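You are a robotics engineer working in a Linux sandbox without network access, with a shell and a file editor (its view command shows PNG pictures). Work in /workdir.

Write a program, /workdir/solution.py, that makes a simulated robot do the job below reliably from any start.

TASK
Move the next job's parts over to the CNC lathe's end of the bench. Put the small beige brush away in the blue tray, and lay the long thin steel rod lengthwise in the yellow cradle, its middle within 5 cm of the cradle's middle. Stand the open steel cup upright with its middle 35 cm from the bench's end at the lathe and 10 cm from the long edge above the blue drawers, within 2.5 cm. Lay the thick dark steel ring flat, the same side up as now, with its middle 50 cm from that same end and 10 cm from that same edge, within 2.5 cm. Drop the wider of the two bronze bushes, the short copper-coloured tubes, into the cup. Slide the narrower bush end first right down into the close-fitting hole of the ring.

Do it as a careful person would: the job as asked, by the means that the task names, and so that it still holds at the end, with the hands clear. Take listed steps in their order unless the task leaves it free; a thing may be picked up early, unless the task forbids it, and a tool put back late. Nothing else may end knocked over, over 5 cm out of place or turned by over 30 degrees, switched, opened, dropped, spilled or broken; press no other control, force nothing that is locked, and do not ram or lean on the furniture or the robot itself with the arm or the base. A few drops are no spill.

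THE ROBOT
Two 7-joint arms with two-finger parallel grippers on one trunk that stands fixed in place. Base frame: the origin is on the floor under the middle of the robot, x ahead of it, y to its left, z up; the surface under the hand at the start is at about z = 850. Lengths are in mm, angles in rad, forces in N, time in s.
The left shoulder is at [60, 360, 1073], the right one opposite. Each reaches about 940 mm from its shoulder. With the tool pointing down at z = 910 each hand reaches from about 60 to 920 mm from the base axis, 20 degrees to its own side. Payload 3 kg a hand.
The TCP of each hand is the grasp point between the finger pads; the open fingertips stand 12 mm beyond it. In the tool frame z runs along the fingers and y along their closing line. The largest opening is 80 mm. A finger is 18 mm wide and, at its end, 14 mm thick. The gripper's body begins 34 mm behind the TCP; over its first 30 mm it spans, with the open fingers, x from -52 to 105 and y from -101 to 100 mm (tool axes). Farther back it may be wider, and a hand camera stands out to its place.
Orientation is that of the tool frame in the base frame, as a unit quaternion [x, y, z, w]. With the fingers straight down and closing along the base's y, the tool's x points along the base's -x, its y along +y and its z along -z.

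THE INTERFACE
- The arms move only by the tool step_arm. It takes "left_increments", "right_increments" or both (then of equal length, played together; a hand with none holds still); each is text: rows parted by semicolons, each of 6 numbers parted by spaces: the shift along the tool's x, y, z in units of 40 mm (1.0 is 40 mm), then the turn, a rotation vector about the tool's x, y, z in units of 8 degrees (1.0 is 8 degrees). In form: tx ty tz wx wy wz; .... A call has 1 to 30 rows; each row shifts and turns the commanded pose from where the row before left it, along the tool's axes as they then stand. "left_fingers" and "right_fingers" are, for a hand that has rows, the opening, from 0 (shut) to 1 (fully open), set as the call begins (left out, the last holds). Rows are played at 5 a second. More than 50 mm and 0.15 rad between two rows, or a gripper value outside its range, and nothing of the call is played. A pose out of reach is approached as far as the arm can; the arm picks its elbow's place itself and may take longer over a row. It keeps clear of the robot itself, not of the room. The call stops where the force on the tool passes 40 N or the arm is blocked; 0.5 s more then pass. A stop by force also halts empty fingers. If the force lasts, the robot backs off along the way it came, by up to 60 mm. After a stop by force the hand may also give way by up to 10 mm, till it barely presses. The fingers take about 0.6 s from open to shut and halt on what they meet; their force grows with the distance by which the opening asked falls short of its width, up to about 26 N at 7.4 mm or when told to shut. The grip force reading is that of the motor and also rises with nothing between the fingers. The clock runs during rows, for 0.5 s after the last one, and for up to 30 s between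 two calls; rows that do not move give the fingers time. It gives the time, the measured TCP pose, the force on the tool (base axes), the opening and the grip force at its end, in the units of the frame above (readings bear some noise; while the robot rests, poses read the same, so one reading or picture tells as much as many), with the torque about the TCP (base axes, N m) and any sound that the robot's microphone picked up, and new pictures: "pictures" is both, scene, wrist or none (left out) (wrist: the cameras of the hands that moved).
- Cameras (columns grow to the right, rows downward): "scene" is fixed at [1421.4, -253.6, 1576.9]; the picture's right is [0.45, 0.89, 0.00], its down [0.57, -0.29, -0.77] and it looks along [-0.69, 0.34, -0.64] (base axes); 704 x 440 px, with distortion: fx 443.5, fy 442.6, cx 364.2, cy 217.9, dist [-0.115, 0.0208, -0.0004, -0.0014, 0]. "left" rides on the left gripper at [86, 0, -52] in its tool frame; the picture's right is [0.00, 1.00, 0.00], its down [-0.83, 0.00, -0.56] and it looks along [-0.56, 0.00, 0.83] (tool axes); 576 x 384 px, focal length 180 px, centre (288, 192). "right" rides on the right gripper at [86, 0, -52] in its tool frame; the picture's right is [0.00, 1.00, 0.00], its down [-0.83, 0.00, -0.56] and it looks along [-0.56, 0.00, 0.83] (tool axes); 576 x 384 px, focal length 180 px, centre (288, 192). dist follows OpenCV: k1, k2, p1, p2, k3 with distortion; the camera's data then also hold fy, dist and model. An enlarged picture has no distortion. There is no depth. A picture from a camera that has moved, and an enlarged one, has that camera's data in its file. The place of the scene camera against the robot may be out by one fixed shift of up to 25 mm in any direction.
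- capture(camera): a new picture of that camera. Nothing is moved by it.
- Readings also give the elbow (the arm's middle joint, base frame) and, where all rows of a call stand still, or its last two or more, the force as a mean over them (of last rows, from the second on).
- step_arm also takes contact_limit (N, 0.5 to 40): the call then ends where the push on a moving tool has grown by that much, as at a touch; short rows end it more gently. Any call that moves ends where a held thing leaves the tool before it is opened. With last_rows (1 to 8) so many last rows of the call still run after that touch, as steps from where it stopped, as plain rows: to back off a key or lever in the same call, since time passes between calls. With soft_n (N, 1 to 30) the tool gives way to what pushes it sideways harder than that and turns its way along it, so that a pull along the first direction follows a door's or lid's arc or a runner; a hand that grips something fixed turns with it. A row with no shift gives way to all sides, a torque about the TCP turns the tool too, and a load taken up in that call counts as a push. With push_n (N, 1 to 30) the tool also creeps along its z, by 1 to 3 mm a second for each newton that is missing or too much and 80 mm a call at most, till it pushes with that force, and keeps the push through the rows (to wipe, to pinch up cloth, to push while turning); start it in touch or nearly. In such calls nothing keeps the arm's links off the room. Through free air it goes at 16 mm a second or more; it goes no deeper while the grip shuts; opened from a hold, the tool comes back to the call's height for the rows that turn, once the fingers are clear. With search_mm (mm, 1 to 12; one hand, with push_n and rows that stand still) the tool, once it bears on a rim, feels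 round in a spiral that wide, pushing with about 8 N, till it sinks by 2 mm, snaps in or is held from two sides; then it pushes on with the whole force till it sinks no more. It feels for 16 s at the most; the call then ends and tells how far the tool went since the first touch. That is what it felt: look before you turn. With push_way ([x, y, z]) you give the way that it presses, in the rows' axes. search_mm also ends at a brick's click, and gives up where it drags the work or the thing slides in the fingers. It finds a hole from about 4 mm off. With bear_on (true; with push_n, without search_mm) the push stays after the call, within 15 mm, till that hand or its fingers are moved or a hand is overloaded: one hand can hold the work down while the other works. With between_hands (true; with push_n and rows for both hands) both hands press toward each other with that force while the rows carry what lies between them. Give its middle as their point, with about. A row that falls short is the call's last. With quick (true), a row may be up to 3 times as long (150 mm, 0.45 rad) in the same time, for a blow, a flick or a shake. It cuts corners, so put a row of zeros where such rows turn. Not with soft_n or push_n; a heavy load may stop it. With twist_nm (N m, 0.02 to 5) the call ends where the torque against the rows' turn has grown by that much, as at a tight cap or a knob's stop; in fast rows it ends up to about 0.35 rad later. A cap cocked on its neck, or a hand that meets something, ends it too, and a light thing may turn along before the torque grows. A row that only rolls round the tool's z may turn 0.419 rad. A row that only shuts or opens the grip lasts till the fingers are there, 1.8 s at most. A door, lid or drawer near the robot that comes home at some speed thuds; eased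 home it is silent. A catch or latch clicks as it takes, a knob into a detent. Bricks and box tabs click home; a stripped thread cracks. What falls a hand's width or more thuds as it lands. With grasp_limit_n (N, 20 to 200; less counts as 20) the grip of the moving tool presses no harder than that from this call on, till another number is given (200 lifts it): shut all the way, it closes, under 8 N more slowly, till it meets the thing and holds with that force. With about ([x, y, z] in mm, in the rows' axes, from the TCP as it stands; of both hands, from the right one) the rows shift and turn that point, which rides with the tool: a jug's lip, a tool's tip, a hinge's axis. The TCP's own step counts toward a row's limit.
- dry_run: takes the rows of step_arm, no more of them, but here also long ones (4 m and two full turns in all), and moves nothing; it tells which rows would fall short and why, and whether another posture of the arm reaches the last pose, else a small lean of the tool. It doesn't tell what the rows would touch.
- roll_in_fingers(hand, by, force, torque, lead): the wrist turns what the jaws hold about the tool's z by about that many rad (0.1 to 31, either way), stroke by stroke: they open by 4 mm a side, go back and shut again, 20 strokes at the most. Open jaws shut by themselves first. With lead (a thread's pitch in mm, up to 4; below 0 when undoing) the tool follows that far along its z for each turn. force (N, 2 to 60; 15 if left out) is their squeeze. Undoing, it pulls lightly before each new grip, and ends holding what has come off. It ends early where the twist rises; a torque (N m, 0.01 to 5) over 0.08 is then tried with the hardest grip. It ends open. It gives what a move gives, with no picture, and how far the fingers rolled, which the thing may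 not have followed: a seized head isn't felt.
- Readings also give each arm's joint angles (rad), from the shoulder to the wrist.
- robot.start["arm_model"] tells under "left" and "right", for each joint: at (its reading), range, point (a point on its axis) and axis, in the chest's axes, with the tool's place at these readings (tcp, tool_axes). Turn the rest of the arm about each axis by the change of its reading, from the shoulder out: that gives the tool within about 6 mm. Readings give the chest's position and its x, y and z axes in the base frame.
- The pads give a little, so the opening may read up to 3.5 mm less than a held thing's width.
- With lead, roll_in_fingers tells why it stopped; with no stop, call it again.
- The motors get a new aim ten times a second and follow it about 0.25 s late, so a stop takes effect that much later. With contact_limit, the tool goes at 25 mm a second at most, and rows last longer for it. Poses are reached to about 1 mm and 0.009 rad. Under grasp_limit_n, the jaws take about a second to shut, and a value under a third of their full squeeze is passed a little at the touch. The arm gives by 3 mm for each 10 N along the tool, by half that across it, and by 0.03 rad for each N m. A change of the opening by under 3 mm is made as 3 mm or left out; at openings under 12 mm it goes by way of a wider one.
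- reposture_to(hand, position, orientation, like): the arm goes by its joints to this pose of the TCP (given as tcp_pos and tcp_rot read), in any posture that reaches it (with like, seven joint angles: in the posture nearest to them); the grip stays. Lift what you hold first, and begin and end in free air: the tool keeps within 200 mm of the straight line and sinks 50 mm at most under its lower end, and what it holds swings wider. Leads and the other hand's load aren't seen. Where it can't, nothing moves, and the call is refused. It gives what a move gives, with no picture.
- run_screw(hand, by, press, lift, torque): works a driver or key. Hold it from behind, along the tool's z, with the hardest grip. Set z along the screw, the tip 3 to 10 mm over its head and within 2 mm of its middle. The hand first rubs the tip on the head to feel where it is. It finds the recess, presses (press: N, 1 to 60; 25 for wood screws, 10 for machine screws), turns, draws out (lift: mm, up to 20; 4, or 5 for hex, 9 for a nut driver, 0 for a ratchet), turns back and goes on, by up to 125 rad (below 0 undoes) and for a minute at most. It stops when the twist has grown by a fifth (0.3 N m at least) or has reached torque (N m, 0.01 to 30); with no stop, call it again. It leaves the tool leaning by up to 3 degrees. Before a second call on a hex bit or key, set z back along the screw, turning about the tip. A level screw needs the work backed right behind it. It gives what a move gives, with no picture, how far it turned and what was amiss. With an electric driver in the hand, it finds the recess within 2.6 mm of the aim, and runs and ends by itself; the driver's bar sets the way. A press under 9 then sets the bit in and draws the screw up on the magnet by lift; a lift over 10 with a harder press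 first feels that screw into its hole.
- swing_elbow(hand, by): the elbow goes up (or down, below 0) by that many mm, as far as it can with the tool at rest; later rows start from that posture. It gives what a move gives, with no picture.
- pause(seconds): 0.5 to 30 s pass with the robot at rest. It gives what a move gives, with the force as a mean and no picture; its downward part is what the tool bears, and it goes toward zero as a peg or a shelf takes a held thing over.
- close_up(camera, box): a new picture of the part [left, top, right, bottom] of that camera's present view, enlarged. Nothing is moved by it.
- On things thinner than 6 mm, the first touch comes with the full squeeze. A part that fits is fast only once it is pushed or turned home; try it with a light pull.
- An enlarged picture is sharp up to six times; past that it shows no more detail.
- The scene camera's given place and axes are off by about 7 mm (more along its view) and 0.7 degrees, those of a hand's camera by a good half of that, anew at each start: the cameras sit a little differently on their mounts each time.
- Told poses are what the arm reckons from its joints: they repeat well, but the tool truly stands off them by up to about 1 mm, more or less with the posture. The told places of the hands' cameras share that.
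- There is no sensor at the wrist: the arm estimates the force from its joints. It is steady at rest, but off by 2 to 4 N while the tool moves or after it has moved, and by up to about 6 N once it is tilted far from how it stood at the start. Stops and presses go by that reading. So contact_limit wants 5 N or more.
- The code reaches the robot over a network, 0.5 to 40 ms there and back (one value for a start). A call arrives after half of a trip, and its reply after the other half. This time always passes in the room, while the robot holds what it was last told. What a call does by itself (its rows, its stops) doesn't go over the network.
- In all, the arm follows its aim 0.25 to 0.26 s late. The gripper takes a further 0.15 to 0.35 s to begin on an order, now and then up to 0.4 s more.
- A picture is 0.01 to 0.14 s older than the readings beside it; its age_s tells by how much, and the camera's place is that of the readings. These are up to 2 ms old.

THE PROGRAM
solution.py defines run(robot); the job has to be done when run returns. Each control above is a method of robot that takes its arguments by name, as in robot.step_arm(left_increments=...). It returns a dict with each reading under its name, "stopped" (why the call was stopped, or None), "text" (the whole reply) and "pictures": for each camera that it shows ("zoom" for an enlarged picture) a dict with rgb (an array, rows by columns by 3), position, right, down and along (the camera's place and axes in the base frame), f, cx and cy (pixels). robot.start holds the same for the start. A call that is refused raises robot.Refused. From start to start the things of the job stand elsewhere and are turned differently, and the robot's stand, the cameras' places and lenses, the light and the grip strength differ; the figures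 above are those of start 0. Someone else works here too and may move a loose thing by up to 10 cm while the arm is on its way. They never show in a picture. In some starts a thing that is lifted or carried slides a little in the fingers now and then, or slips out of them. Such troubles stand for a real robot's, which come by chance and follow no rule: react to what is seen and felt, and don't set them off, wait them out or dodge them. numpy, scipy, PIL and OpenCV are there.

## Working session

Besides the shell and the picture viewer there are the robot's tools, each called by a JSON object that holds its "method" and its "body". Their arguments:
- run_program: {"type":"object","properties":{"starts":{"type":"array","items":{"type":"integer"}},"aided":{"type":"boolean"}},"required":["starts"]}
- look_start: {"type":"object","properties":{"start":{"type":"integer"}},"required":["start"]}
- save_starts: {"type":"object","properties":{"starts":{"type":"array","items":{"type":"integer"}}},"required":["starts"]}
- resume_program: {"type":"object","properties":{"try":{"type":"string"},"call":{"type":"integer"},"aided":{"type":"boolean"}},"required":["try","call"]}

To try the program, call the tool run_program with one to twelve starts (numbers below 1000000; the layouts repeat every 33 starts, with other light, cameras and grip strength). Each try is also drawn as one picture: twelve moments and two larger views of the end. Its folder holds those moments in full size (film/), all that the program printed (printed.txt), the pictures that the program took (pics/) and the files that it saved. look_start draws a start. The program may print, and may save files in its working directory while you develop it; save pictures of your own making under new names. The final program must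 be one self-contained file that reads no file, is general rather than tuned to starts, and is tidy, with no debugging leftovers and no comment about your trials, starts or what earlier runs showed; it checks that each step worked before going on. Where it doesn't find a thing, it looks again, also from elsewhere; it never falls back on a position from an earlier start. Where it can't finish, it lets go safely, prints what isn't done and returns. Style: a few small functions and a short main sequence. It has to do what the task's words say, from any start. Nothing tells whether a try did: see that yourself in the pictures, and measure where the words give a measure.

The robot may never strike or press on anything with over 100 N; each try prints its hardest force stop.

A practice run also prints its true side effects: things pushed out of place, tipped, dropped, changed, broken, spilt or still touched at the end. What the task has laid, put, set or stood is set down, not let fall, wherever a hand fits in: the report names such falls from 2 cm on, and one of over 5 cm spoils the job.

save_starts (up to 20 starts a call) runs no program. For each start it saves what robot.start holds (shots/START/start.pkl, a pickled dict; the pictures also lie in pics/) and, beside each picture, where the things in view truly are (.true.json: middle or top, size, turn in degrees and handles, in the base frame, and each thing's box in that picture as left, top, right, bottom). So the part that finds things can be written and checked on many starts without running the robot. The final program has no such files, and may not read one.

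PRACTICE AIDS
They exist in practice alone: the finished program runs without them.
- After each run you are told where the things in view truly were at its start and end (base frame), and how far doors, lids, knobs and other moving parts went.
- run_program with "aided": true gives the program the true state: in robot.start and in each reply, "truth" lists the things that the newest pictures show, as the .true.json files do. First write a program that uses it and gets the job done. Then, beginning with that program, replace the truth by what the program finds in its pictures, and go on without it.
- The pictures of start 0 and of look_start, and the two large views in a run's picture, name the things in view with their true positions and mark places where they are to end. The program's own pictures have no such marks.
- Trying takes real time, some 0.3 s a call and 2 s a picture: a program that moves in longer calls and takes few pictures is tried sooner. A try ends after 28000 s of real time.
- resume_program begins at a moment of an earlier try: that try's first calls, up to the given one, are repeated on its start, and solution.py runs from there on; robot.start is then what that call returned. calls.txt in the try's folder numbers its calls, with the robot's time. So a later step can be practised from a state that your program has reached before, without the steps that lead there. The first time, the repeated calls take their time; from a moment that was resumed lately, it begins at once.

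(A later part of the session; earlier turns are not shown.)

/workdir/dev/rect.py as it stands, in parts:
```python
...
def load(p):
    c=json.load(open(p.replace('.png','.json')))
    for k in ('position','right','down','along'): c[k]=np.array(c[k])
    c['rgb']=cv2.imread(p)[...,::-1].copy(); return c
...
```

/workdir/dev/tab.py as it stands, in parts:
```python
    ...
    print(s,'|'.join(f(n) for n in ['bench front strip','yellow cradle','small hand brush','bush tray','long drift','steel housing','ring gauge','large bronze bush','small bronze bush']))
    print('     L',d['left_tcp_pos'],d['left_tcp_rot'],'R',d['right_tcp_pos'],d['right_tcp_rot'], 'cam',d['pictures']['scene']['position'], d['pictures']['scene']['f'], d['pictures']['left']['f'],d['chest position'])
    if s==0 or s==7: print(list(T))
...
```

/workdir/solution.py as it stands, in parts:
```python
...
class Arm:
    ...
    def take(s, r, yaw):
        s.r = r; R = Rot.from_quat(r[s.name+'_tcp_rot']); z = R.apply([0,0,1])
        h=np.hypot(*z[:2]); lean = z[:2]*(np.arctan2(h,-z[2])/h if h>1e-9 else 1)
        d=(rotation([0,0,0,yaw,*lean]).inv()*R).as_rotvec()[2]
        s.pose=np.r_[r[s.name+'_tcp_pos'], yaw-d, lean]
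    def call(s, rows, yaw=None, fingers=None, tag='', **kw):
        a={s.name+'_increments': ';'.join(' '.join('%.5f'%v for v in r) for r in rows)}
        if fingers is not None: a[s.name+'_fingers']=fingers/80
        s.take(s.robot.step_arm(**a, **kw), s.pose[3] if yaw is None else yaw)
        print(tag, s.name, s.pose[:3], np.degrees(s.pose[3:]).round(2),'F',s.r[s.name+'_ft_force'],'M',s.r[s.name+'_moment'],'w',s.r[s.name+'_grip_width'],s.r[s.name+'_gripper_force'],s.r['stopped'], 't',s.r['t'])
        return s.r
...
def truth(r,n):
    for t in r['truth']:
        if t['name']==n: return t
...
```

View /workdir/dev/m1.png

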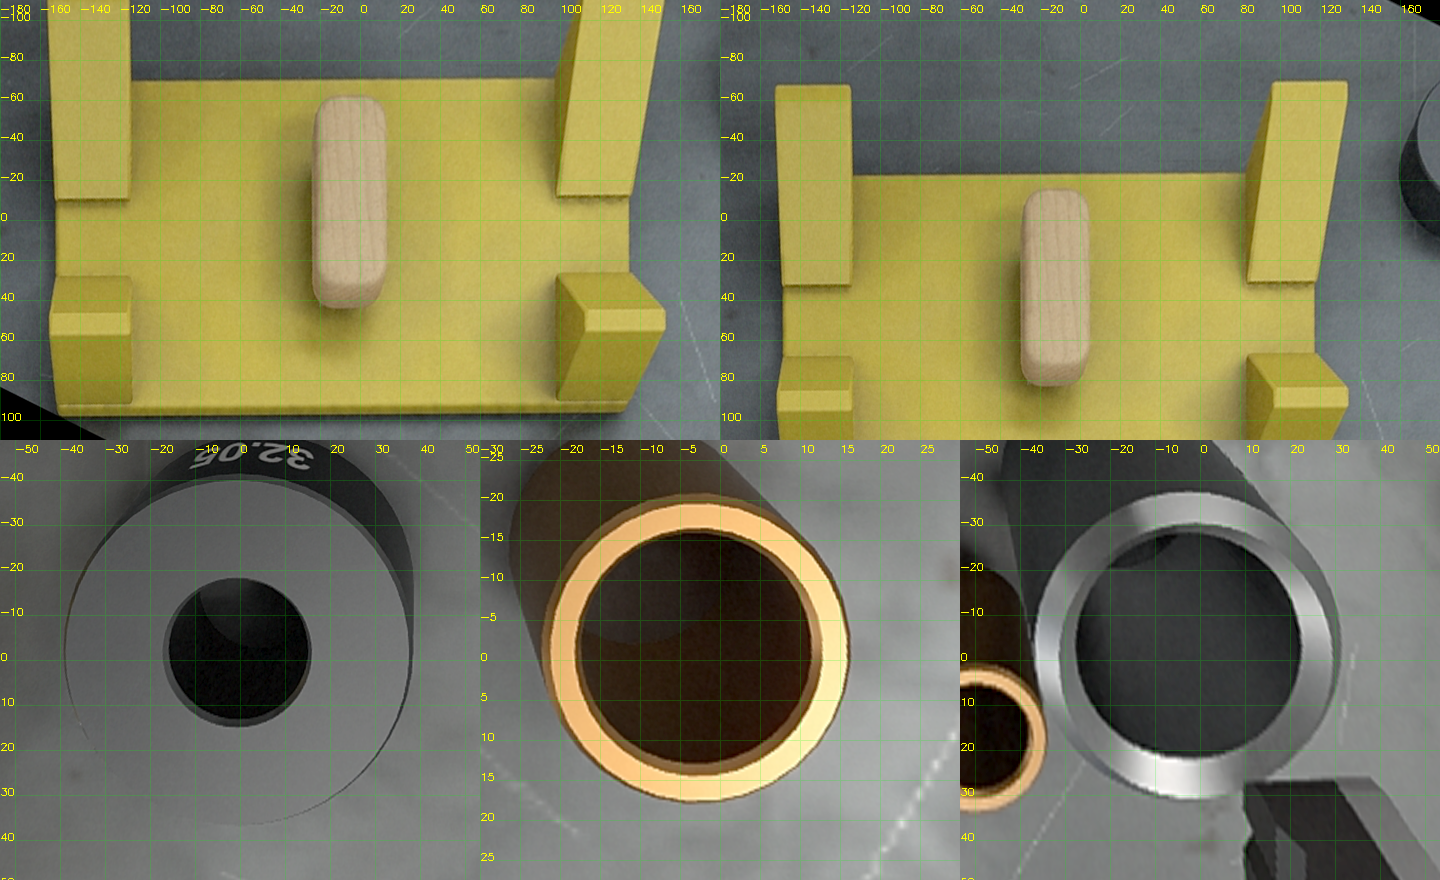

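```bash
cd /workdir; cat > dev/p1_core.py <<'E'
"""Moves the next job's parts to the lathe's end of the bench.

Lengths are in mm, angles in rad. A pose is a 4 x 4 matrix in the base frame. A hand's pose is
that of its TCP with z up from the fingers and x away from its camera.
"""
from dataclasses import dataclass, field
from itertools import product

import cv2
import numpy as np
from scipy import ndimage
from scipy.optimize import least_squares
from scipy.spatial.transform import Rotation

BENCH = 850.0            # height of the bench top
HOVER = 980.0            # height of an empty hand that travels
CARRY = 925.0            # height of a carried thing's foot
FLIP = np.array([-1.0, 1.0, -1.0])      # from a hand's axes to its tool's axes


class Trouble(Exception):
    """A step did not work."""


# ---------------------------------------------------------------- poses

def pose(x=0.0, y=0.0, z=0.0, yaw=0.0, lean_x=0.0, lean_y=0.0):
    """Poses turned by yaw, then leaned so that their lower end swings toward (lean_x, lean_y)."""
    x, y, z, yaw, lean_x, lean_y = np.broadcast_arrays(x, y, z, yaw, lean_x, lean_y)
    zero = np.zeros(x.size)
    turn = (Rotation.from_rotvec(np.c_[lean_y.ravel(), -lean_x.ravel(), zero])
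            * Rotation.from_rotvec(np.c_[zero, zero, yaw.ravel()]))
    out = np.tile(np.eye(4), (x.size, 1, 1))
    out[:, :3, :3], out[:, :3, 3] = turn.as_matrix(), np.c_[x.ravel(), y.ravel(), z.ravel()]
    return out.reshape(x.shape + (4, 4))


def poses(*values):
    """The poses for all combinations of the given values."""
    return pose(*np.array(list(product(*map(np.atleast_1d, values))), float).T)


def numbers(p):
    """The six numbers that pose() takes."""
    swing = -p[..., :2, 2]
    size = np.linalg.norm(swing, axis=-1, keepdims=True)
    lean = swing * np.arctan2(size, p[..., 2, 2:3]) / np.maximum(size, 1e-9)
    yaw = np.arctan2(p[..., 1, 0] - p[..., 0, 1], p[..., 0, 0] + p[..., 1, 1])
    return np.concatenate([p[..., :3, 3], yaw[..., None], lean], -1)


def apply(p, points):
    return points @ np.swapaxes(p[..., :3, :3], -1, -2) + p[..., None, :3, 3]


def raised(p, by):
    return pose(z=by) @ p


def apart(p, q):
    """The distance of two poses along the bench."""
    return np.linalg.norm(p[..., :2, 3] - q[..., :2, 3], axis=-1)


def wrap(angle):
    return (angle + np.pi) % (2 * np.pi) - np.pi


def grid(*values):
    return np.array(list(product(*map(np.atleast_1d, values))), float)


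# ---------------------------------------------------------------- arms

class Arm:
    """One arm: its last readings, its reach and its moves."""
    STRETCH, WRIST_UP, WRIST_BACK = 719.0, 207.0, 88.0

    def __init__(self, robot, name):
        self.robot, self.name = robot, name
        self.side = 1 if name == "left" else -1
        self.shoulder = np.add(robot.start["chest position"], robot.start["arm_model"][name]["point"][0])
        self.rest = pose(470, self.side * 340, 1100)
        self.camera_error = np.zeros(6)
        self.read(robot.start)

    def read(self, reply):
        self.pose = pose(*reply[self.name + "_tcp_pos"])
        self.pose[:3, :3] = Rotation.from_quat(reply[self.name + "_tcp_rot"]).as_matrix() * FLIP
        self.width = reply[self.name + "_grip_width"]

    def spare_reach(self, p):
        way = apply(p, np.array([[0, 0, self.WRIST_UP]]))[..., 0, :] - self.shoulder
        up = (way * p[..., :3, 2]).sum(-1)
        out = np.sqrt((way ** 2).sum(-1) - up ** 2)
        return self.STRETCH - np.hypot(out - self.WRIST_BACK, up)

    def wrist(self, p):
        """The yaw at the middle of the last joint's range, and how far the pose is turned from it."""
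        n = numbers(p)
        middle = np.arctan2(n[..., 1] - self.shoulder[1], n[..., 0] - self.shoulder[0]) - self.side * np.pi / 4
        return middle, wrap(n[..., 3] - middle)

    def play(self, rows, opening=None, **options):
        options[self.name + "_increments"] = ";".join(" ".join(f"{v:.5f}" for v in row) for row in rows)
        if opening is not None:
            options[self.name + "_fingers"] = opening / 80
        reply = self.robot.step_arm(**options)
        self.read(reply)
        return not reply["stopped"]

    def move(self, goal, step=40.0, **options):
        """Goes straight to a pose, easing in and out; tells whether it got there with no stop."""
        ends = np.array([self.pose, goal])
        first, last = np.c_[numbers(ends)[:, :3], sum(self.wrist(ends)), numbers(ends)[:, 4:]]
        way = last - first
        count = int(1.5 * max(np.linalg.norm(way[:3]) / step, np.linalg.norm(way[3:]) / 0.13)) + 2
        s = np.linspace(0, 1, count + 1)
        path = pose(*(first + np.outer(s * s * (3 - 2 * s), way)).T)
        steps = np.linalg.inv(path[:-1]) @ path[1:]
        turns = np.degrees(Rotation.from_matrix(steps[:, :3, :3]).as_rotvec())
        rows = np.r_[np.c_[steps[:, :3, 3] * FLIP / 40, turns * FLIP / 8], np.zeros((1, 6))]
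        return all(self.play(rows[i:i + 30], **options) for i in range(0, len(rows), 30))

    def rise(self, height, **options):
        by = height - self.pose[2, 3]
        return by < 3 or self.move(raised(self.pose, by), step=20, **options)

    def travel(self, goal, **options):
        """Takes the empty hand to a pose by a way over everything on the bench."""
        if not (self.rise(min(HOVER, goal[2, 3])) and self.move(goal, **options)):
            raise Trouble(f"the {self.name} arm was stopped on its way")

    def grip(self, opening):
        return self.play(np.zeros((4, 6)), opening)

    def holds(self, thing):
        return abs(self.width - thing.width) < 5


def hand_points(opening):
    """Points on the underside of a hand with its fingers at this opening."""
    half = opening / 2
    finger = np.r_[grid([-9, 0, 9], [half, half + 7, half + 14], -12),
                   grid([-10, 10], half + 19, 13), grid([-10, 10], half + 24, 22)]
    body = np.r_[grid([-20, 0, 20], np.linspace(-101, 101, 21), 34), grid([-28, 28], np.linspace(-100, 100, 9), 95)]
    block = grid([29, 40, 52], [-17, 0, 17], 44)
    camera = np.r_[grid(-90, [-22, 0, 22], 46), grid([-106, -72, -50], [-22, 0, 22], 62)]
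    return np.r_[finger, finger * [1, -1, 1], body, block, camera]

E
cat > dev/p2_things.py <<'E'

# ---------------------------------------------------------------- things

@dataclass(eq=False)
class Thing:
    """A thing on the bench. Its own origin is the middle of its foot, its own x its long way."""
    name: str
    blocks: list                    # what it takes up: x, y, half length, half width, rounding, height
    turns: int = 2                  # in how many turns about z it looks the same
    floor: float = 0.0              # height of the floor on which it bears other things
    width: float = 0.0              # between the shut fingers
    opening: float = 0.0            # of the fingers that go round it
    grasps: list = field(default_factory=list)      # the hand's pose in the thing's frame, and its cost
    pose: np.ndarray = None

    def turned(self, p):
        """For each pose, all those that look the same."""
        return p[..., None, :, :] @ pose(yaw=np.arange(self.turns) * 2 * np.pi / self.turns)

    def footprint(self):
        _, _, a, b, rounding, _ = self.blocks[0]
        if rounding >= a:
            return circle(a, 0, 24)
        return grid(np.linspace(-a, a, int(a / 4)), [-b, 0, b], 0)


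def circle(radius, z, count):
    angle = np.arange(count) * 2 * np.pi / count
    return np.c_[radius * np.cos(angle), radius * np.sin(angle), np.full(count, float(z))]


def grasps(along, across, height, leans, rolls=(0,)):
    """Grasps with the middle of the pads at the given places, leaned by so many degrees."""
    found = []
    for x, y, lean, roll in grid(along, across, leans, rolls):
        hand = pose(x, y, height, 0, np.radians(lean), np.radians(roll)) @ pose(z=3.5)
        lowest = apply(hand, hand_points(40))[:, 2].min()
        if lowest > -6:
            cost = (lean / 25) ** 2 + abs(lean) / 25 + abs(roll) + ((x - np.mean(along)) / 30) ** 2
            found.append((raised(hand, max(0, 2 - lowest)), cost))
    return found


def round_thing(name, radius, height, **rest):
    return Thing(name, [(0, 0, radius, radius, radius, height)], turns=24, **rest)


def make_things():
    leans = (0, -8, 8, -16, 16)
    walls = [(0, s * 58.5, 85, 1.5, 0, 30) for s in (-1, 1)] + [(s * 83.5, 0, 1.5, 60, 0, 30) for s in (-1, 1)]
    wedges = [(a * 130, b * y, 20, half, 0, top) for a, b in product((-1, 1), repeat=2)
              for y, half, top in ((54, 31, 28), (64, 21, 45), (74, 11, 62))]
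    return [
        Thing("cradle", [(0, 0, 150, 85, 0, 10)] + wedges, floor=10),
        Thing("tray", [(0, 0, 85, 60, 0, 4)] + walls, floor=4),
        Thing("brush", [(0, 0, 47.5, 18, 0, 34)], width=36, opening=56,
              grasps=grasps((-26, -13, 0, 13, 26), 0, 25, (0, -12, 12, -22, 22, 30, 38))),
        Thing("rod", [(0, 0, 150, 9, 0, 16)], turns=1, width=17, opening=40,
              grasps=[(g @ pose(yaw=yaw), cost) for g, cost in grasps(-28, 0, 8, (0, -14, 14), (0, -7, 7))
                      for yaw in (0, np.pi)]),
        round_thing("cup", 35, 60, floor=8, width=70, opening=80, grasps=grasps(0, 0, 37, leans)),
        round_thing("ring", 40, 25, width=26, opening=39, grasps=grasps(0, (-26.6, 26.6), 16, leans)),
        round_thing("wide bush", 20, 35, width=39, opening=58, grasps=grasps(0, 0, 27, leans)),
        round_thing("narrow bush", 16, 35, width=31.5, opening=50, grasps=grasps(0, 0, 35.5, leans)),
    ]


# ---------------------------------------------------------------- planning

def clearance(points, things, floor):
    """For each set of points, how near it comes to those parts of the things that stand over a floor."""
    least = np.full(len(points), 60.0)
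    points = points.astype(np.float32)
    middles = points[:, :, :2].mean(1)
    spread = np.linalg.norm(points[:, :, :2] - middles[:, None], axis=-1).max(initial=0)
    for thing in things:
        for x, y, a, b, rounding, height in thing.blocks:
            block = (thing.pose @ pose(x, y)).astype(np.float32)
            top = block[2, 3] + height
            near = np.linalg.norm(middles - block[:2, 3], axis=1) < spread + np.hypot(a, b) + 60
            if top > floor + 1 and near.any():
                out = np.abs((points[near, :, :2] - block[:2, 3]) @ block[:2, :2]) - np.float32([a, b]) + rounding
                beside = np.hypot(*np.maximum(out, 0).transpose(2, 0, 1)) - rounding
                least[near] = np.minimum(least[near], np.maximum(beside, points[near, :, 2] - top).min(1))
    return least


def squeeze(room, least, ample):
    """A cost that grows as room gets short."""
    return np.where(room < least, np.inf, 10 * (np.maximum(ample - room, 0) / (ample - least)) ** 2)


def hover_over(hand):
    return raised(hand, np.maximum(HOVER - hand[..., 2, 3], 60))


def hand_costs(arm, thing, grasp, sites, others):
    """For each site of the thing, the best pose of a hand that has it in this grasp, and its cost."""
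    hands = thing.turned(sites) @ grasp
    turn = arm.wrist(hands)[1]
    cost = (squeeze(np.minimum(arm.spare_reach(hands), arm.spare_reach(hover_over(hands)) + 4), 8, 40)
            + squeeze(2.86 - np.abs(turn), 0.15, 0.6) + 0.3 * np.abs(turn - arm.side * np.pi / 4))
    able = np.isfinite(cost)
    room = clearance(apply(hands[able], hand_points(thing.opening)), others, sites[:, 2, 3].min())
    cost[able] += squeeze(room, 4, 22)
    best = np.arange(len(sites)), cost.argmin(1)
    return hands[best], cost[best]


def best_moves(arm, thing, fixed, fixed_costs, sites, others):
    """For each site, the best move of one arm between it and one of the fixed sites: cost, grasp, hand."""
    best = [(np.inf, None, None)] * len(sites)
    for grasp, grasp_cost in thing.grasps:
        hands, costs = hand_costs(arm, thing, grasp, fixed, others)
        i = (costs + fixed_costs).argmin()
        if np.isfinite(costs[i]):
            totals = grasp_cost + costs[i] + fixed_costs[i] + hand_costs(arm, thing, grasp, sites, others)[1]
            best = [old if old[0] <= total else (total, grasp, hands[i]) for old, total in zip(best, totals)]
    return best


def with_room(thing, sites, costs, others, least, ample):
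    """Those sites that leave room round the thing, the best first, with their costs."""
    room = clearance(apply(sites, thing.footprint()), others, sites[:, 2, 3].min())
    costs = costs + squeeze(room, least, ample)
    order = np.argsort(costs)[:np.isfinite(costs).sum()]
    return sites[order], costs[order]


def free_sites(cell, thing):
    """Places on the bare bench between the arms."""
    yaws = 0 if thing.turns > 2 else np.radians(np.arange(0, 360 // thing.turns, 15))
    sites = poses(cell.corner[0, 3] + np.arange(50, 280, 20), np.arange(-200, 201, 20), BENCH, yaws)
    costs = (sites[:, 1, 3] / 150) ** 2 + ((sites[:, 0, 3] - cell.corner[0, 3] - 120) / 100) ** 2
    far = np.max([np.linalg.norm(sites[:, :2, 3] - arm.shoulder[:2], axis=1) for arm in cell.arms], axis=0)
    sites, costs = with_room(thing, sites, costs + squeeze(820 - far, 0, 60), cell.others(thing), 8, 45)
    return sites[:250], costs[:250]


def plan(cell, thing, goals):
    """The next move of a thing: the arm, its grasp, its pose at the thing, and the sites to go to."""
    others, here = cell.others(thing), thing.pose[None]
    sites, costs = goals()
    if not len(sites):
        raise Trouble(f"there is no room for the {thing.name}")
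    options = []
    for arm in cell.arms:
        moves = best_moves(arm, thing, here, np.zeros(1), sites, others)
        options += [(cost + extra, arm, grasp, hand, goals) for (cost, grasp, hand), extra in zip(moves, costs)]
    if min(option[0] for option in options) > RELAY_COST:
        spots, spot_costs = free_sites(cell, thing)
        if len(spots):
            onward = np.min([[move[0] for move in best_moves(arm, thing, sites, costs, spots, others)]
                             for arm in cell.arms], axis=0) + spot_costs

            def relay():
                return with_room(thing, spots, onward, cell.others(thing), 8, 12)
            for arm in cell.arms:
                moves = best_moves(arm, thing, here, np.zeros(1), spots, others)
                options += [(cost + extra + RELAY_COST, arm, grasp, hand, relay)
                            for (cost, grasp, hand), extra in zip(moves, onward)]
    cost, *move = min(options, key=lambda option: option[0])
    if not np.isfinite(cost):
        raise Trouble(f"no hand can move the {thing.name}")
    return move


RELAY_COST = 10


def best_landing(cell, arm, thing, grasp, goals):
    """The pose in which the hand sets down what it holds."""
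    sites, costs = goals()
    if len(sites):
        hands, hand_cost = hand_costs(arm, thing, grasp, sites, cell.others(thing))
        total = costs + hand_cost + 0.3 * np.abs(arm.wrist(hands)[1] - arm.wrist(arm.pose)[1])
        if np.isfinite(total.min()):
            return hands[total.argmin()]
    raise Trouble(f"the {thing.name} cannot be set down")

E
cat > dev/p3_truth.py <<'E'

NAMES = {"cradle": "yellow cradle", "tray": "bush tray", "brush": "small hand brush", "rod": "long drift", "cup": "steel housing",
         "ring": "ring gauge", "wide bush": "large bronze bush", "narrow bush": "small bronze bush"}


class Cell:
    def __init__(self, robot):
        self.robot = robot
        self.arms = self.left, self.right = Arm(robot, "left"), Arm(robot, "right")
        self.things = {thing.name: thing for thing in make_things()}
        self.update(robot.start)

    def others(self, thing):
        return [other for other in self.things.values() if other is not thing and other.pose is not None]

    def update(self, reply):
        T = {t['name']: t for t in reply['truth']}
        for n, thing in self.things.items():
            t = T.get(NAMES[n])
            if t:
                p = t.get('centre') or t['top']
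                thing.pose = pose(p[0], p[1], t.get('foot_top_z', [850])[0], np.radians(t['yaw']))
                thing.tilt = t.get('tilt', 0)
        if 'bench front strip' in T:
            p = T['bench front strip']['top']
            self.corner = pose(p[0] - 123, p[1] - 700, BENCH)

    def survey(self):
        for arm, ys in ((self.right, (-330, -80)), (self.left, (420, 200))):
            for y in ys:
                arm.travel(pose(630, y, 1090))
                self.look(arm)
            arm.travel(arm.rest)

    def look(self, arm, thing=None):
        reply = self.robot.capture(camera=arm.name)
        self.update(reply)

    def find(self, thing):
        self.update(self.robot.capture(camera='scene'))
        if thing.tilt > 10:
            raise Trouble(f'{thing.name} is tilted {thing.tilt}')

    def make_way(self, arm):
        for other in self.arms:
            if other is not arm and apart(other.pose, other.rest) > 20:
                other.travel(other.rest)

E
cat > dev/p4_job.py <<'E'

# ---------------------------------------------------------------- handling

def lower(arm, goal, step=4.0):
    """Goes down till it touches; gives how far it stays over the goal."""
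    for _ in range(3):
        height = arm.pose[2, 3]
        if arm.move(goal, step, contact_limit=6) or height - arm.pose[2, 3] < 2:
            break
    return arm.pose[2, 3] - goal[2, 3]


def pick(cell, arm, thing, grasp, hand):
    """Takes a thing and lifts it; tells whether it is in the hand."""
    cell.make_way(arm)
    arm.travel(hover_over(hand), opening=thing.opening)
    planned = thing.pose
    cell.look(arm, thing)
    if thing.pose is None or apart(thing.pose, planned) > 12:
        return False
    hand = thing.pose @ np.linalg.inv(planned) @ hand
    arm.move(raised(hand, 45), step=20, contact_limit=10)
    if lower(arm, hand, step=6) < 3:
        arm.grip(0)
        if arm.holds(thing):
            arm.rise(arm.pose[2, 3] + CARRY - thing.pose[2, 3])
            if arm.holds(thing):
                return True
    arm.grip(thing.opening)
    arm.rise(HOVER)
    return False


def carry(cell, arm, thing, grasp, goals):
    """Brings what the hand holds over its best site; gives the hand's pose there, or None if it is lost."""
    for _ in range(3):
        hand = best_landing(cell, arm, thing, grasp, goals)
        over = raised(hand, CARRY - (hand @ np.linalg.inv(grasp))[2, 3])
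        if apart(over, arm.pose) < 3:
            break
        arm.move(over, step=25)
        if not arm.holds(thing):
            return None
        cell.look(arm)
    return hand


def let_go(arm, thing):
    arm.grip(min(thing.opening, arm.width + 12))
    arm.rise(HOVER)


def set_down(cell, arm, thing, hand):
    arm.move(raised(hand, 25), step=15, contact_limit=10)
    gap = lower(arm, raised(hand, -3), step=3)
    print('   set down gap', round(gap - 3, 1))
    let_go(arm, thing)


def drop_in(cell, arm, thing, hand):
    lower(arm, hand)
    let_go(arm, thing)


def slide_in(cell, arm, thing, hand):
    arm.move(raised(hand, 40), step=15, contact_limit=10)
    arm.move(raised(hand, 30))
    gap = lower(arm, hand, step=2)
    print('   slide gap', round(gap, 1))
    if gap > 2:
        arm.play(np.zeros((5, 6)), push_n=8, search_mm=4)
        print('   after search', round(arm.pose[2, 3] - hand[2, 3], 1))
        arm.move(raised(arm.pose, 1.5))
    let_go(arm, thing)


def bring(cell, thing, goals, is_there, deliver=set_down):
    """Moves a thing, from hand to hand where it must, till it is seen to be where it belongs."""
    for _ in range(8):
        cell.find(thing)
        if is_there():
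            return
        arm, grasp, hand, sites = plan(cell, thing, goals)
        print(thing.name, arm.name, sites.__name__, numbers(hand).round(2), numbers(grasp).round(2))
        if pick(cell, arm, thing, grasp, hand):
            hand = carry(cell, arm, thing, grasp, sites)
            if hand is not None:
                print('   land', numbers(hand).round(2))
                (deliver if sites is goals else set_down)(cell, arm, thing, hand)
                cell.look(arm, thing)
            else:
                print('   LOST')
                cell.look(arm, thing)
        else:
            print('   no pick')
    raise Trouble(f"the {thing.name} is not in its place")


# ---------------------------------------------------------------- the job

def within(thing, frame):
    """The numbers of a thing's pose in another frame."""
    return numbers(np.linalg.inv(frame) @ thing.pose)


def brush_to_tray(cell):
    brush, tray = cell.things["brush"], cell.things["tray"]

    def goals():
        local = poses(np.arange(-54, 55, 9), np.arange(-32, 33, 8), tray.floor, np.radians(np.arange(0, 180, 12)))
        local = local[(np.abs(apply(local, brush.footprint())[..., :2]) < [82, 57]).all((1, 2))]
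        return with_room(brush, tray.pose @ local, apart(local, pose()) / 50, cell.others(brush), 5, 14)

    def is_there():
        x, y, z = within(brush, tray.pose)[:3]
        return abs(x) < 66 and abs(y) < 42 and z < 12
    bring(cell, brush, goals, is_there)


def rod_to_cradle(cell):
    rod, cradle = cell.things["rod"], cell.things["cradle"]

    def goals():
        along, roll = grid((0, 7, 14, 21), np.radians((0, -5, 5, -10, 10, -16, 16))).T
        local = pose(along, 0, cradle.floor + 8, 0, 0, roll) @ pose(z=-8)
        sites = np.concatenate(cradle.turned(cradle.pose)[:, None] @ local)
        return sites, np.tile(np.abs(along - 7) / 10 + 12 * np.abs(roll), 2)

    def is_there():
        x, y, z, yaw = within(rod, cradle.pose)[:4]
        return np.hypot(x, y) < 35 and abs(y) < 18 and abs(np.sin(yaw)) < 0.1
    bring(cell, rod, goals, is_there)


def stand_at(cell, thing, from_end, from_edge):
    site = cell.corner @ pose(from_edge, from_end)

    def goals():
        local = poses((-6, 0, 6), (-6, 0, 6))
        return with_room(thing, site @ local, apart(local, pose()), cell.others(thing), 3, 10)
    bring(cell, thing, goals, lambda: apart(thing.pose, site) < 14)


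def bush_into(cell, bush, host, height, deliver):
    def goals():
        return pose(*host.pose[:2, 3], BENCH + height)[None], np.zeros(1)
    bring(cell, bush, goals, lambda: apart(bush.pose, host.pose) < 12 and bush.pose[2, 3] < BENCH + host.floor + 3, deliver)


def run(robot):
    cell = Cell(robot)
    things = cell.things
    cell.survey()
    for step in (lambda: brush_to_tray(cell), lambda: rod_to_cradle(cell), lambda: stand_at(cell, things["cup"], 350, 100),
                 lambda: stand_at(cell, things["ring"], 500, 100),
                 lambda: bush_into(cell, things["wide bush"], things["cup"], 48, drop_in),
                 lambda: bush_into(cell, things["narrow bush"], things["ring"], 0, slide_in)):
        try:
            step()
        except Trouble as trouble:
            print("Not done:", trouble)
    for arm in cell.arms:
        arm.travel(arm.rest)
E
sed -i 's/hands, hand_cost = hand_costs(arm, thing, grasp, sites, cell.others(thing))/hands, hand_cost = hand_costs(arm, thing, grasp, sites, cell.others(thing))/' dev/p2_things.py
cat > dev/hooks.py <<'E'

# ---- development harness
import pickle as _pk, time as _tm, builtins as _bi
_NAMES = {"yellow cradle": "cradle", "bush tray": "tray", "small hand brush": "brush", "long drift": "rod", "steel housing": "cup",
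          "ring gauge": "ring", "large bronze bush": "wide bush", "small bronze bush": "narrow bush", "bench front strip": "strip"}
_LOG = open('log.txt', 'w')
np.set_printoptions(suppress=True, linewidth=200)
def print(*a, **k):
    _bi.print(*a, file=_LOG, flush=True)
    if a and str(a[0]).startswith(('Not done', '!!')): _bi.print(*a)
class _Spy:
    def __init__(s, robot):
        s.r = robot; s.start = robot.start; s.Refused = robot.Refused; s.n = 0; s.meta = []; s.truth = {}; s.last = robot.start
        s.note(robot.start)
    def note(s, r):
        for t in r.get('truth', []):
            if t['name'] in _NAMES: s.truth[_NAMES[t['name']]] = {k: t[k] for k in t if k not in ('name', 'box')}
    def __getattr__(s, name):
        f = getattr(s.r, name)
        def g(**k):
            r = f(**k); s.n += 1; s.note(r)
            if 'left_tcp_pos' in r: s.last = r
            for c, p in r.get('pictures', {}).items():
                s.meta.append(dict(n=s.n, cam=k.get('camera', c), kind=c, truth=dict(s.truth), seen=[_NAMES.get(t['name']) for t in r.get('truth', [])],
                                   read={a: b for a, b in s.last.items() if a.endswith(('_pos', '_rot', '_width'))}))
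            if r.get('stopped'):
                a = 'left' if 'left_increments' in k else 'right'
                print('      [%d] stop' % s.n, r[a + '_tcp_pos'], r[a + '_ft_force'], r[a + '_grip_width'], r['stopped'][:110])
            if name == 'step_arm':
                extra = [l for l in r['text'].split('\n') if 'sound' in l or 'heard' in l or 'thud' in l]
                if extra: print('      [%d]' % s.n, extra)
            return r
        return g
_run = run
def run(robot):
    global SPY
    SPY = spy = _Spy(robot)
    t0 = _tm.time(); c0 = _tm.process_time()
    try:
        _run(spy)
    finally:
        if 'truth' in robot.start:
            for c in ('scene', 'right', 'left'): spy.capture(camera=c)
            print('END', {k: (v.get('centre') or v['top'], v['yaw'], v.get('tilt')) for k, v in spy.truth.items()})
        print('real', round(_tm.time() - t0), 'cpu', round(_tm.process_time() - c0))
        _pk.dump(spy.meta, open('meta.pkl', 'wb'))
E
cat dev/p1_core.py dev/p2_things.py dev/p3_truth.py dev/p4_job.py dev/hooks.py > solution.py
cat > dev/plan_test.py <<'E'
import pickle,json,sys,time,numpy as np
np.set_printoptions(suppress=True, linewidth=200)
src=''.join(open('dev/'+f).read() for f in ['p1_core.py','p2_things.py','p3_truth.py','p4_job.py'])
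exec(src)
class R: pass
def bring(cell, thing, goals, is_there, deliver=None):
    for k in range(4):
        t=time.time()
        arm, grasp, hand, sites = plan(cell, thing, goals)
        arm.pose=hand
        land=best_landing(cell,arm,thing,grasp,sites)
        cl=[clearance(apply(h[None],hand_points(thing.opening)),cell.others(thing),(h@np.linalg.inv(grasp))[2,3])[0] for h in (hand,land)]
        out.append('%s %s lean%d cl %d/%d re %d/%d'%(thing.name[:4],arm.name[0],np.degrees(np.linalg.norm(numbers(land)[4:])),*cl,arm.spare_reach(hand),arm.spare_reach(land))+(' %.0fs'%(time.time()-t) if time.time()-t>3 else ''))
        thing.pose=pose(*numbers(land@np.linalg.inv(grasp))[:4])
        if sites is goals: break
for s in map(int,sys.argv[1:]):
    r=R(); r.start=pickle.load(open(f'shots/{s}/start.pkl','rb'))
    r.start['truth']=sum((json.load(open(f'shots/{s}/pics/000_{c}.true.json'))['things'] for c in ['scene','left','right']),[])
    out=[]; Cell.survey=lambda s:0; Arm.travel=lambda *a:0
    run(r); print(s,' | '.join(out))
E
python3 dev/plan_test.py 0 1 3 9 18
```

```text
Not done: no hand can move the narrow bush
0 brus r lean12 cl 22/48 re 39/156 | brus l lean37 cl 49/12 re 167/25 | rod l lean0 cl 60/47 re 86/107 | rod r lean9 cl 47/20 re 189/39 | cup r lean0 cl 39/37 re 41/174 | ring l lean0 cl 29/21 re 61/78 | wide l lean15 cl 60/4 re 188/31
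Not done: no hand can move the narrow bush
1 brus r lean21 cl 17/10 re 152/26 | rod l lean0 cl 60/18 re 172/124 | rod r lean0 cl 18/25 re 51/71 | cup r lean0 cl 39/29 re 181/241 | ring r lean0 cl 28/42 re 255/210 | wide r lean0 cl 30/6 re 43/237
Not done: no hand can move the narrow bush
3 brus r lean12 cl 22/19 re 51/84 | brus l lean38 cl 19/5 re 296/29 | rod l lean0 cl 18/23 re 76/169 | rod r lean9 cl 23/36 re 65/40 | cup r lean0 cl 56/37 re 142/184 | ring l lean0 cl 26/21 re 52/50 | wide l lean0 cl 33/34 re 185/115 | wide r lean0 cl 25/6 re 94/181
Not done: no hand can move the narrow bush
9 brus r lean0 cl 27/28 re 59/131 | brus l lean38 cl 25/15 re 245/15 | rod l lean0 cl 60/30 re 261/220 | rod r lean0 cl 30/25 re 172/63 | cup r lean0 cl 60/37 re 235/233 | ring r lean0 cl 21/42 re 66/189 | wide l lean15 cl 29/4 re 205/31
Not done: no hand can move the narrow bush
18 brus r lean12 cl 22/21 re 51/66 | brus l lean30 cl 21/21 re 227/37 | rod l lean14 cl 18/20 re 113/166 | rod r lean9 cl 29/20 re 73/49 | cup r lean0 cl 60/37 re 159/184 | ring l lean15 cl 17/24 re 38/98 | wide l lean0 cl 29/29 re 202/97 | wide r lean0 cl 27/6 re 77/181
```

```bash
cd /workdir; python3 - <<'E'
import re
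p=open('dev/p4_job.py').read()
p=p.replace('things["cup"], 48, drop_in','things["cup"], 60, drop_in').replace('things["ring"], 0, slide_in','things["ring"], 25, slide_in')
p=p.replace('''    lower(arm, hand)
    let_go''','''    lower(arm, raised(hand, -14))
    let_go''')
p=p.replace('''    arm.move(raised(hand, 40), step=15, contact_limit=10)
    arm.move(raised(hand, 30))
    gap = lower(arm, hand, step=2)''','''    arm.move(raised(hand, 15), step=15, contact_limit=10)
    arm.move(raised(hand, 6))
    hand = raised(hand, -25)
    gap = lower(arm, hand, step=2)''')
open('dev/p4_job.py','w').write(p)
p=open('dev/p2_things.py').read()
p=p.replace("def grasps(along, across, height, leans, rolls=(0,)):","def grasps(along, across, height, leans, rolls=(0,), lean_cost=0.08):")
p=p.replace("cost = (lean / 25) ** 2 + abs(lean) / 25 + abs(roll)","cost = lean_cost * abs(lean) + abs(roll)")
p=p.replace("grasps(0, 0, 37, leans)","grasps(0, 0, 37, leans, lean_cost=0.5)").replace("16, leans)","16, leans, lean_cost=0.5)").replace("27, leans)","27, leans, lean_cost=0.5)").replace("35.5, leans)","35.5, leans, lean_cost=3)")
open('dev/p2_things.py','w').write(p)
E
python3 dev/plan_test.py $(seq 0 19) | sed 's/ lean0//g; s/ cl / /g; s/ re [0-9]*\/[0-9]*//g'; cat dev/p1_core.py dev/p2_things.py dev/p3_truth.py dev/p4_job.py dev/hooks.py > solution.py
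```

```text
0 brus r lean12 22/48 | brus l lean37 49/12 | rod l 60/47 | rod r lean9 47/20 | cup r 39/37 | ring l 29/21 | wide l lean15 60/60 | narr l 60/36
1 brus r lean38 19/9 | rod l 60/18 | rod r 18/25 | cup r 39/29 | ring r 28/42 | wide r 30/60 | narr l 60/36
2 brus r 27/37 | brus l lean38 25/15 | rod l lean14 18/18 | rod r 23/25 | cup r 60/37 | ring l 29/21 | wide r 56/60 | narr l 60/36
3 brus r lean12 22/19 | brus l lean38 19/5 | rod l 18/23 | rod r lean9 23/36 | cup r 56/37 | ring l 26/21 | wide l 33/34 | wide r 25/60 | narr l 60/36
4 brus r 27/20 | brus l 20/15 | rod l 60/23 | rod r 23/25 | cup r 28/37 | ring l 25/21 | wide r 29/60 | narr r 60/38
5 brus r 27/25 | brus l lean22 34/10 | rod l 41/23 | rod r 23/25 | cup r 57/53 | ring r 23/42 | wide l 29/39 | wide r 30/60 | narr l 60/36
6 brus r 27/25 | brus l lean11 27/13 | rod l 60/38 | rod r 38/25 | cup r 56/37 | ring r 23/42 | wide l lean8 37/60 | narr l 60/36
7 brus r 27/30 | brus l lean22 21/10 | rod r 13/25 | cup r 44/37 | ring l 29/21 | wide r lean8 28/60 | narr l 48/36
8 brus r 27/30 | brus l lean29 22/9 | rod r lean14 8/20 | cup r 60/37 | ring l 38/21 | wide l lean15 22/60 | narr l 60/36
9 brus r 27/28 | brus l lean38 25/15 | rod l 60/30 | rod r 30/25 | cup r 60/37 | ring r 21/42 | wide l lean15 29/60 | narr l 60/36
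10 brus r 27/23 | brus l lean22 23/10 | rod l 60/26 | rod r 26/40 | cup r 22/53 | ring r 28/42 | wide r 23/60 | narr r 60/27
11 brus r 27/27 | brus l lean38 25/9 | rod l 60/26 | rod r 26/40 | cup r 31/28 | ring l 28/20 | wide l lean15 22/60 | narr r 60/38
12 brus r 27/25 | brus l lean12 25/11 | rod l 36/26 | rod r 26/25 | cup r 42/37 | ring r 23/42 | wide l lean15 60/60 | narr r 60/38
13 brus r 27/23 | brus l lean29 32/9 | rod l 60/30 | rod r 30/40 | cup r 26/53 | ring r 60/42 | wide r 30/60 | narr l 60/36
14 brus r 27/25 | brus l lean21 27/10 | rod l 60/23 | rod r 23/25 | cup r lean15 35/24 | ring r 31/42 | wide r 22/60 | narr l 60/36
15 brus r 27/23 | brus l lean12 22/13 | rod l 18/23 | rod r 23/40 | cup r 22/53 | ring r 28/42 | wide r 25/60 | narr l 60/36
16 brus r 27/30 | brus l lean38 20/5 | rod r lean14 18/20 | cup r 53/53 | ring l 39/21 | wide l 41/39 | wide r 30/60 | narr l 60/36
17 brus r 27/29 | brus l lean12 22/13 | rod l 60/38 | rod r 38/25 | cup r 57/37 | ring l 25/20 | wide r lean15 22/60 | narr l 60/36
18 brus r lean12 22/21 | brus l lean30 21/21 | rod l lean14 18/20 | rod r lean9 29/20 | cup r 60/37 | ring l lean15 17/24 | wide l 29/29 | wide r 27/60 | narr l 60/36
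19 brus r lean12 22/27 | brus l lean22 27/10 | rod l 60/21 | rod r lean9 21/20 | cup r 49/37 | ring r 60/42 | wide r lean15 60/60 | narr l 60/36
```

{"method": "run_program", "body": {"starts": [0,3], "aided": true}}

```text
start 0: the program ran to its end; ended at 253 s after 124 calls; force stops 0; side effects: none; picture: runs/005_start0/film.png
truly, at the start (base frame, mm): small hand brush middle [840.0, -150.0, 877.0], turned 0.0 degrees; bush tray top [949.0, 218.0, 854.0], turned 126.0 degrees; long drift middle [796.0, 498.0, 858.0], turned 8.0 degrees; yellow cradle seat top [840.0, -150.0, 877.0], turned -90.0 degrees; steel housing middle [621.0, 160.0, 880.0], turned -159.0 degrees; bench front strip top [695.0, 150.0, 850.0], turned -90.0 degrees; ring gauge middle [750.0, 90.0, 862.0], turned -90.0 degrees; large bronze bush middle [707.0, 175.0, 867.0], turned -16.0 degrees; small bronze bush middle [687.0, 367.0, 867.0], turned -169.0 degrees; ring gauge bore top [750.0, 90.0, 850.0], turned -90.0 degrees; yellow cradle middle [840.0, -150.0, 881.0], turned -90.0 degrees; work light switch middle [660.0, -557.0, 1208.0], turned to 30.0 degrees (shut -30.0, open 30.0); turret index button middle [650.0, -562.0, 1078.0], slid to -0.0 (shut 0.0, open 4.0); spindle jog button middle [550.0, -562.0, 1078.0], slid to -0.0 (shut 0.0, open 4.0); lathe emergency stop middle [490.0, -545.0, 1205.0], slid to 0.0 (shut 0.0, open 7.0); chuck button middle [750.0, -562.0, 1078.0], slid to -0.0 (shut 0.0, open 4.0)
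truly, at the end (base frame, mm): small hand brush middle [939.0, 233.0, 871.0], turned -7.0 degrees; bush tray top [949.0, 218.0, 854.0], turned 126.0 degrees; long drift middle [798.0, 490.0, 858.0], turned 11.0 degrees; yellow cradle seat top [840.0, -150.0, 877.0], turned -90.0 degrees; steel housing middle [672.0, -200.0, 880.0], turned -180.0 degrees; bench front strip top [695.0, 150.0, 850.0], turned -90.0 degrees; ring gauge middle [677.0, -59.0, 862.0], turned -82.0 degrees; large bronze bush middle [672.0, -199.0, 875.0], turned -46.0 degrees; small bronze bush middle [672.0, -56.0, 889.0], turned 153.0 degrees; ring gauge bore top [677.0, -59.0, 850.0], turned -82.0 degrees; lube button middle [450.0, -562.0, 1078.0], slid to -0.0 (shut 0.0, open 4.0); lathe emergency stop middle [490.0, -545.0, 1205.0], slid to 0.0 (shut 0.0, open 7.0); spindle jog button middle [550.0, -562.0, 1078.0], slid to -0.0 (shut 0.0, open 4.0); turret index button middle [650.0, -562.0, 1078.0], slid to -0.0 (shut 0.0, open 4.0); work light switch middle [660.0, -557.0, 1208.0], turned to 30.0 degrees (shut -30.0, open 30.0); chuck button middle [750.0, -562.0, 1078.0], slid to -0.0 (shut 0.0, open 4.0)
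truly, parts that move: work light switch turns from -30 (shut) to 30 (open) degrees: 30 at the start, 30 to 30 on the way, 30 at the end; turret index button slides from 0 (shut) to 4 (open) mm: -0 at the start, -0 to -0 on the way, -0 at the end; spindle jog button slides from 0 (shut) to 4 (open) mm: -0 at the start, -0 to -0 on the way, -0 at the end; lathe emergency stop slides from 0 (shut) to 7 (open) mm: 0 at the start, 0 to 0 on the way, 0 at the end; chuck button slides from 0 (shut) to 4 (open) mm: -0 at the start, -0 to -0 on the way, -0 at the end; lube button slides from 0 (shut) to 4 (open) mm: -0 at the start, -0 to -0 on the way, -0 at the end; right bench drawer slides from 0 (shut) to 400 (open) mm: 0 at the start, 0 to 0 on the way, 0 at the end; cycle stop button slides from 0 (shut) to 4 (open) mm: -0 at the start, -0 to -0 on the way, -0 at the end
Not done: rod is tilted 60
Not done: narrow bush is tilted 28

start 3: the program ran to its end; ended at 398 s after 194 calls; force stops 0; side effects: none; picture: runs/005_start3/film.png
truly, at the start (base frame, mm): small hand brush middle [840.0, -200.0, 877.0], turned 0.0 degrees; bush tray top [972.0, 321.0, 854.0], turned 52.0 degrees; long drift middle [785.0, 338.0, 858.0], turned -102.0 degrees; yellow cradle seat top [840.0, -200.0, 877.0], turned -90.0 degrees; steel housing middle [639.0, -35.0, 880.0], turned -170.0 degrees; bench front strip top [695.0, 100.0, 850.0], turned -90.0 degrees; ring gauge middle [738.0, 27.0, 862.0], turned 6.0 degrees; large bronze bush middle [680.0, 313.0, 867.0], turned -42.0 degrees; small bronze bush middle [615.0, 220.0, 867.0], turned -91.0 degrees; ring gauge bore top [738.0, 27.0, 850.0], turned 6.0 degrees; yellow cradle middle [840.0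, -200.0, 881.0], turned -90.0 degrees; work light switch middle [660.0, -607.0, 1208.0], turned to 30.0 degrees (shut -30.0, open 30.0); turret index button middle [650.0, -612.0, 1078.0], slid to -0.0 (shut 0.0, open 4.0); lathe emergency stop middle [490.0, -595.0, 1205.0], slid to 0.0 (shut 0.0, open 7.0); spindle jog button middle [550.0, -612.0, 1078.0], slid to -0.0 (shut 0.0, open 4.0); right bench drawer middle [747.0, -217.0, 734.0], slid to 0.0 (shut 0.0, open 400.0)
truly, at the end (base frame, mm): small hand brush middle [961.0, 307.0, 871.0], turned 16.0 degrees; bush tray top [972.0, 321.0, 854.0], turned 52.0 degrees; long drift middle [840.0, -208.0, 868.0], turned -90.0 degrees; yellow cradle seat top [839.0, -200.0, 877.0], turned -90.0 degrees; steel housing middle [672.0, -251.0, 880.0], turned -180.0 degrees; bench front strip top [695.0, 100.0, 850.0], turned -90.0 degrees; ring gauge middle [679.0, -106.0, 862.0], turned 11.0 degrees; large bronze bush middle [672.0, -252.0, 875.0], turned -90.0 degrees; small bronze bush middle [679.0, -106.0, 867.0], turned -81.0 degrees; ring gauge bore top [679.0, -106.0, 850.0], turned 11.0 degrees; lube button middle [450.0, -612.0, 1078.0], slid to -0.0 (shut 0.0, open 4.0); lathe emergency stop middle [490.0, -595.0, 1205.0], slid to 0.0 (shut 0.0, open 7.0); spindle jog button middle [550.0, -612.0, 1078.0], slid to -0.0 (shut 0.0, open 4.0); turret index button middle [650.0, -612.0, 1078.0], slid to -0.0 (shut 0.0, open 4.0); work light switch middle [660.0, -607.0, 1208.0], turned to 30.0 degrees (shut -30.0, open 30.0); chuck button middle [750.0, -612.0, 1078.0], slid to -0.0 (shut 0.0, open 4.0)
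truly, parts that move: work light switch turns from -30 (shut) to 30 (open) degrees: 30 at the start, 30 to 30 on the way, 30 at the end; turret index button slides from 0 (shut) to 4 (open) mm: -0 at the start, -0 to -0 on the way, -0 at the end; lathe emergency stop slides from 0 (shut) to 7 (open) mm: 0 at the start, 0 to 0 on the way, 0 at the end; spindle jog button slides from 0 (shut) to 4 (open) mm: -0 at the start, -0 to -0 on the way, -0 at the end; right bench drawer slides from 0 (shut) to 400 (open) mm: 0 at the start, 0 to 0 on the way, 0 at the end; chuck button slides from 0 (shut) to 4 (open) mm: -0 at the start, -0 to -0 on the way, -0 at the end; lube button slides from 0 (shut) to 4 (open) mm: -0 at the start, -0 to -0 on the way, -0 at the end; kitchen scale tare button slides from 0 (shut) to 2 (open) mm: -0 at the start, -0 to -0 on the way, -0 at the end
```

```bash
cd /workdir; cat runs/*_start3/log.txt | cut -c1-220; ls runs
```

```text
brush right relay [ 839.27 -200.    888.42    0.      0.21   -0.  ] [-0.73  0.   28.42  0.    0.21 -0.  ]
   no pick
brush right relay [ 837.27 -112.    888.42    0.      0.21   -0.  ] [25.27  0.   28.42  0.    0.21 -0.  ]
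   land [666.41 146.54 878.42   0.26   0.2    0.05]
   set down gap -0.6
brush left goals [613.8  131.71 877.76   0.26   0.64   0.17] [-28.15   0.    27.76   0.     0.66  -0.  ]
   land [933.85 299.06 881.76   0.28   0.64   0.18]
   set down gap -0.1
rod left relay [790.82 365.39 864.     1.36  -0.    -0.  ] [-28.     0.    14.     3.14  -0.    -0.  ]
   land [641.8   99.8  864.     0.79  -0.    -0.  ]
      [59] stop [641.0, 99.5, 864.1] [0.0, -0.6, -1.4] 17.8 stopped in row 15 (left hand): the force on the tool changed by as much as was asked; the commanded pose now l
      [60] stop [641.4, 100.2, 864.1] [0.2, -0.3, -2.5] 17.8 stopped in row 3 (left hand): the force on the tool changed by as much as was asked; the commanded pose now li
   set down gap 0.1
rod right goals [640.8   99.8  864.     0.79  -0.    -0.  ] [-28.     0.    14.     3.14  -0.    -0.  ]
   land [ 838.96 -179.    873.91    1.57    0.17    0.  ]
      [75] stop [838.3, -178.9, 876.2] [-0.1, -3.8, 0.5] 17.4 stopped in row 13 (right hand): the force on the tool changed by as much as was asked; the commanded pose now 
      [76] stop [838.3, -178.9, 876.2] [0.3, -3.4, 1.1] 17.4 stopped in row 4 (right hand): the force on the tool changed by as much as was asked; the commanded pose now l
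   set down gap 2.3
cup right goals [639.   -35.   890.5    0.44  -0.    -0.  ] [ 0.   0.  40.5  0.  -0.  -0. ]
   land [ 672.   -250.    890.5     0.26   -0.     -0.  ]
      [91] stop [672.6, -250.2, 890.7] [-2.3, 0.2, -8.2] 67.7 stopped in row 15 (right hand): the force on the tool changed by as much as was asked; the commanded pose now 
      [92] stop [671.6, -249.5, 890.8] [-1.2, 0.0, -8.4] 67.7 stopped in row 4 (right hand): the force on the tool changed by as much as was asked; the commanded pose now l
   set down gap 0.3
ring left goals [748.82  51.3  869.5   -0.42  -0.    -0.  ] [ 0.  26.6 19.5  0.  -0.  -0. ]
      [104] stop [748.0, 51.1, 928.6] [0.2, -0.8, 1.5] 0.0 stopped in row 5 (left hand): the held thing left the tool; the commanded pose is now the measured one
   no pick
ring left goals [747.66  49.91 869.5   -0.45  -0.    -0.  ] [ 0.  26.6 19.5  0.  -0.  -0. ]
   land [678.88 -74.31 869.5   -0.26  -0.    -0.  ]
      [117] stop [679.0, -74.3, 868.9] [-0.5, -0.9, -5.1] 26.3 stopped in row 16 (left hand): the force on the tool changed by as much as was asked; the commanded pose now l
   set down gap -0.6
wide bush left relay [680.   313.   880.5    0.05  -0.    -0.  ] [ 0.   0.  30.5  0.  -0.  -0. ]
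   land [662.    20.   880.5   -0.52  -0.    -0.  ]
      [133] stop [662.9, 20.4, 880.6] [-0.5, -0.2, 0.6] 39.2 stopped in row 15 (left hand): the force on the tool changed by as much as was asked; the commanded pose now l
      [134] stop [661.8, 20.1, 880.6] [-0.4, -0.2, 1.5] 39.2 stopped in row 4 (left hand): the force on the tool changed by as much as was asked; the commanded pose now li
   set down gap 0.1
wide bush right goals [662.    20.   880.5    0.52  -0.    -0.  ] [ 0.   0.  30.5  0.  -0.  -0. ]
   land [ 672.   -251.    940.5     0.26   -0.     -0.  ]
narrow bush left goals [615.   220.   889.    -0.28  -0.    -0.  ] [ 0.  0. 39.  0. -0. -0.]
   land [ 672.   -100.    914.     -0.52   -0.     -0.  ]
      [165] stop [672.5, -99.8, 913.7] [-0.1, -1.6, 0.3] 30.3 stopped in row 10 (left hand): the force on the tool changed by as much as was asked; the commanded pose now l
      [166] stop [672.4, -99.8, 913.7] [0.1, -1.7, 0.3] 30.3 stopped in row 7 (left hand): the force on the tool changed by as much as was asked; the commanded pose now li
   slide gap 24.7
   after search 22.2
narrow bush right goals [ 676.   -101.    909.      0.31   -0.     -0.  ] [ 0.  0. 39.  0. -0. -0.]
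   land [ 677.   -102.    914.      0.52   -0.     -0.  ]
      [182] stop [678.2, -101.8, 910.6] [-0.3, 0.4, 3.1] 31.4 stopped in row 12 (right hand): the force on the tool changed by as much as was asked; the commanded pose now 
      [183] stop [677.8, -101.6, 910.4] [-0.3, 0.2, 3.0] 31.4 stopped in row 7 (right hand): the force on the tool changed by as much as was asked; the commanded pose now l
   slide gap 21.4
      [184] stop [679.1, -104.2, 887.4] [1.2, -2.3, 3.4] 30.3 stopped in row 5 (right hand): it sank and bears again, or is held from two sides; the commanded pose is now t
   after search -1.6
END {'brush': ([961.0, 307.0, 871.0], 16.0, 0), 'tray': ([972.0, 321.0, 854.0], 52.0, None), 'rod': ([840.0, -208.0, 868.0], -90.0, 0), 'cup': ([672.0, -251.0, 880.0], -180.0, 0), 'strip': ([695.0, 100.0, 850.0], -90.0, 
real 640 cpu 6
002_start0
003_start0
004_start1
005_start0
005_start3
```

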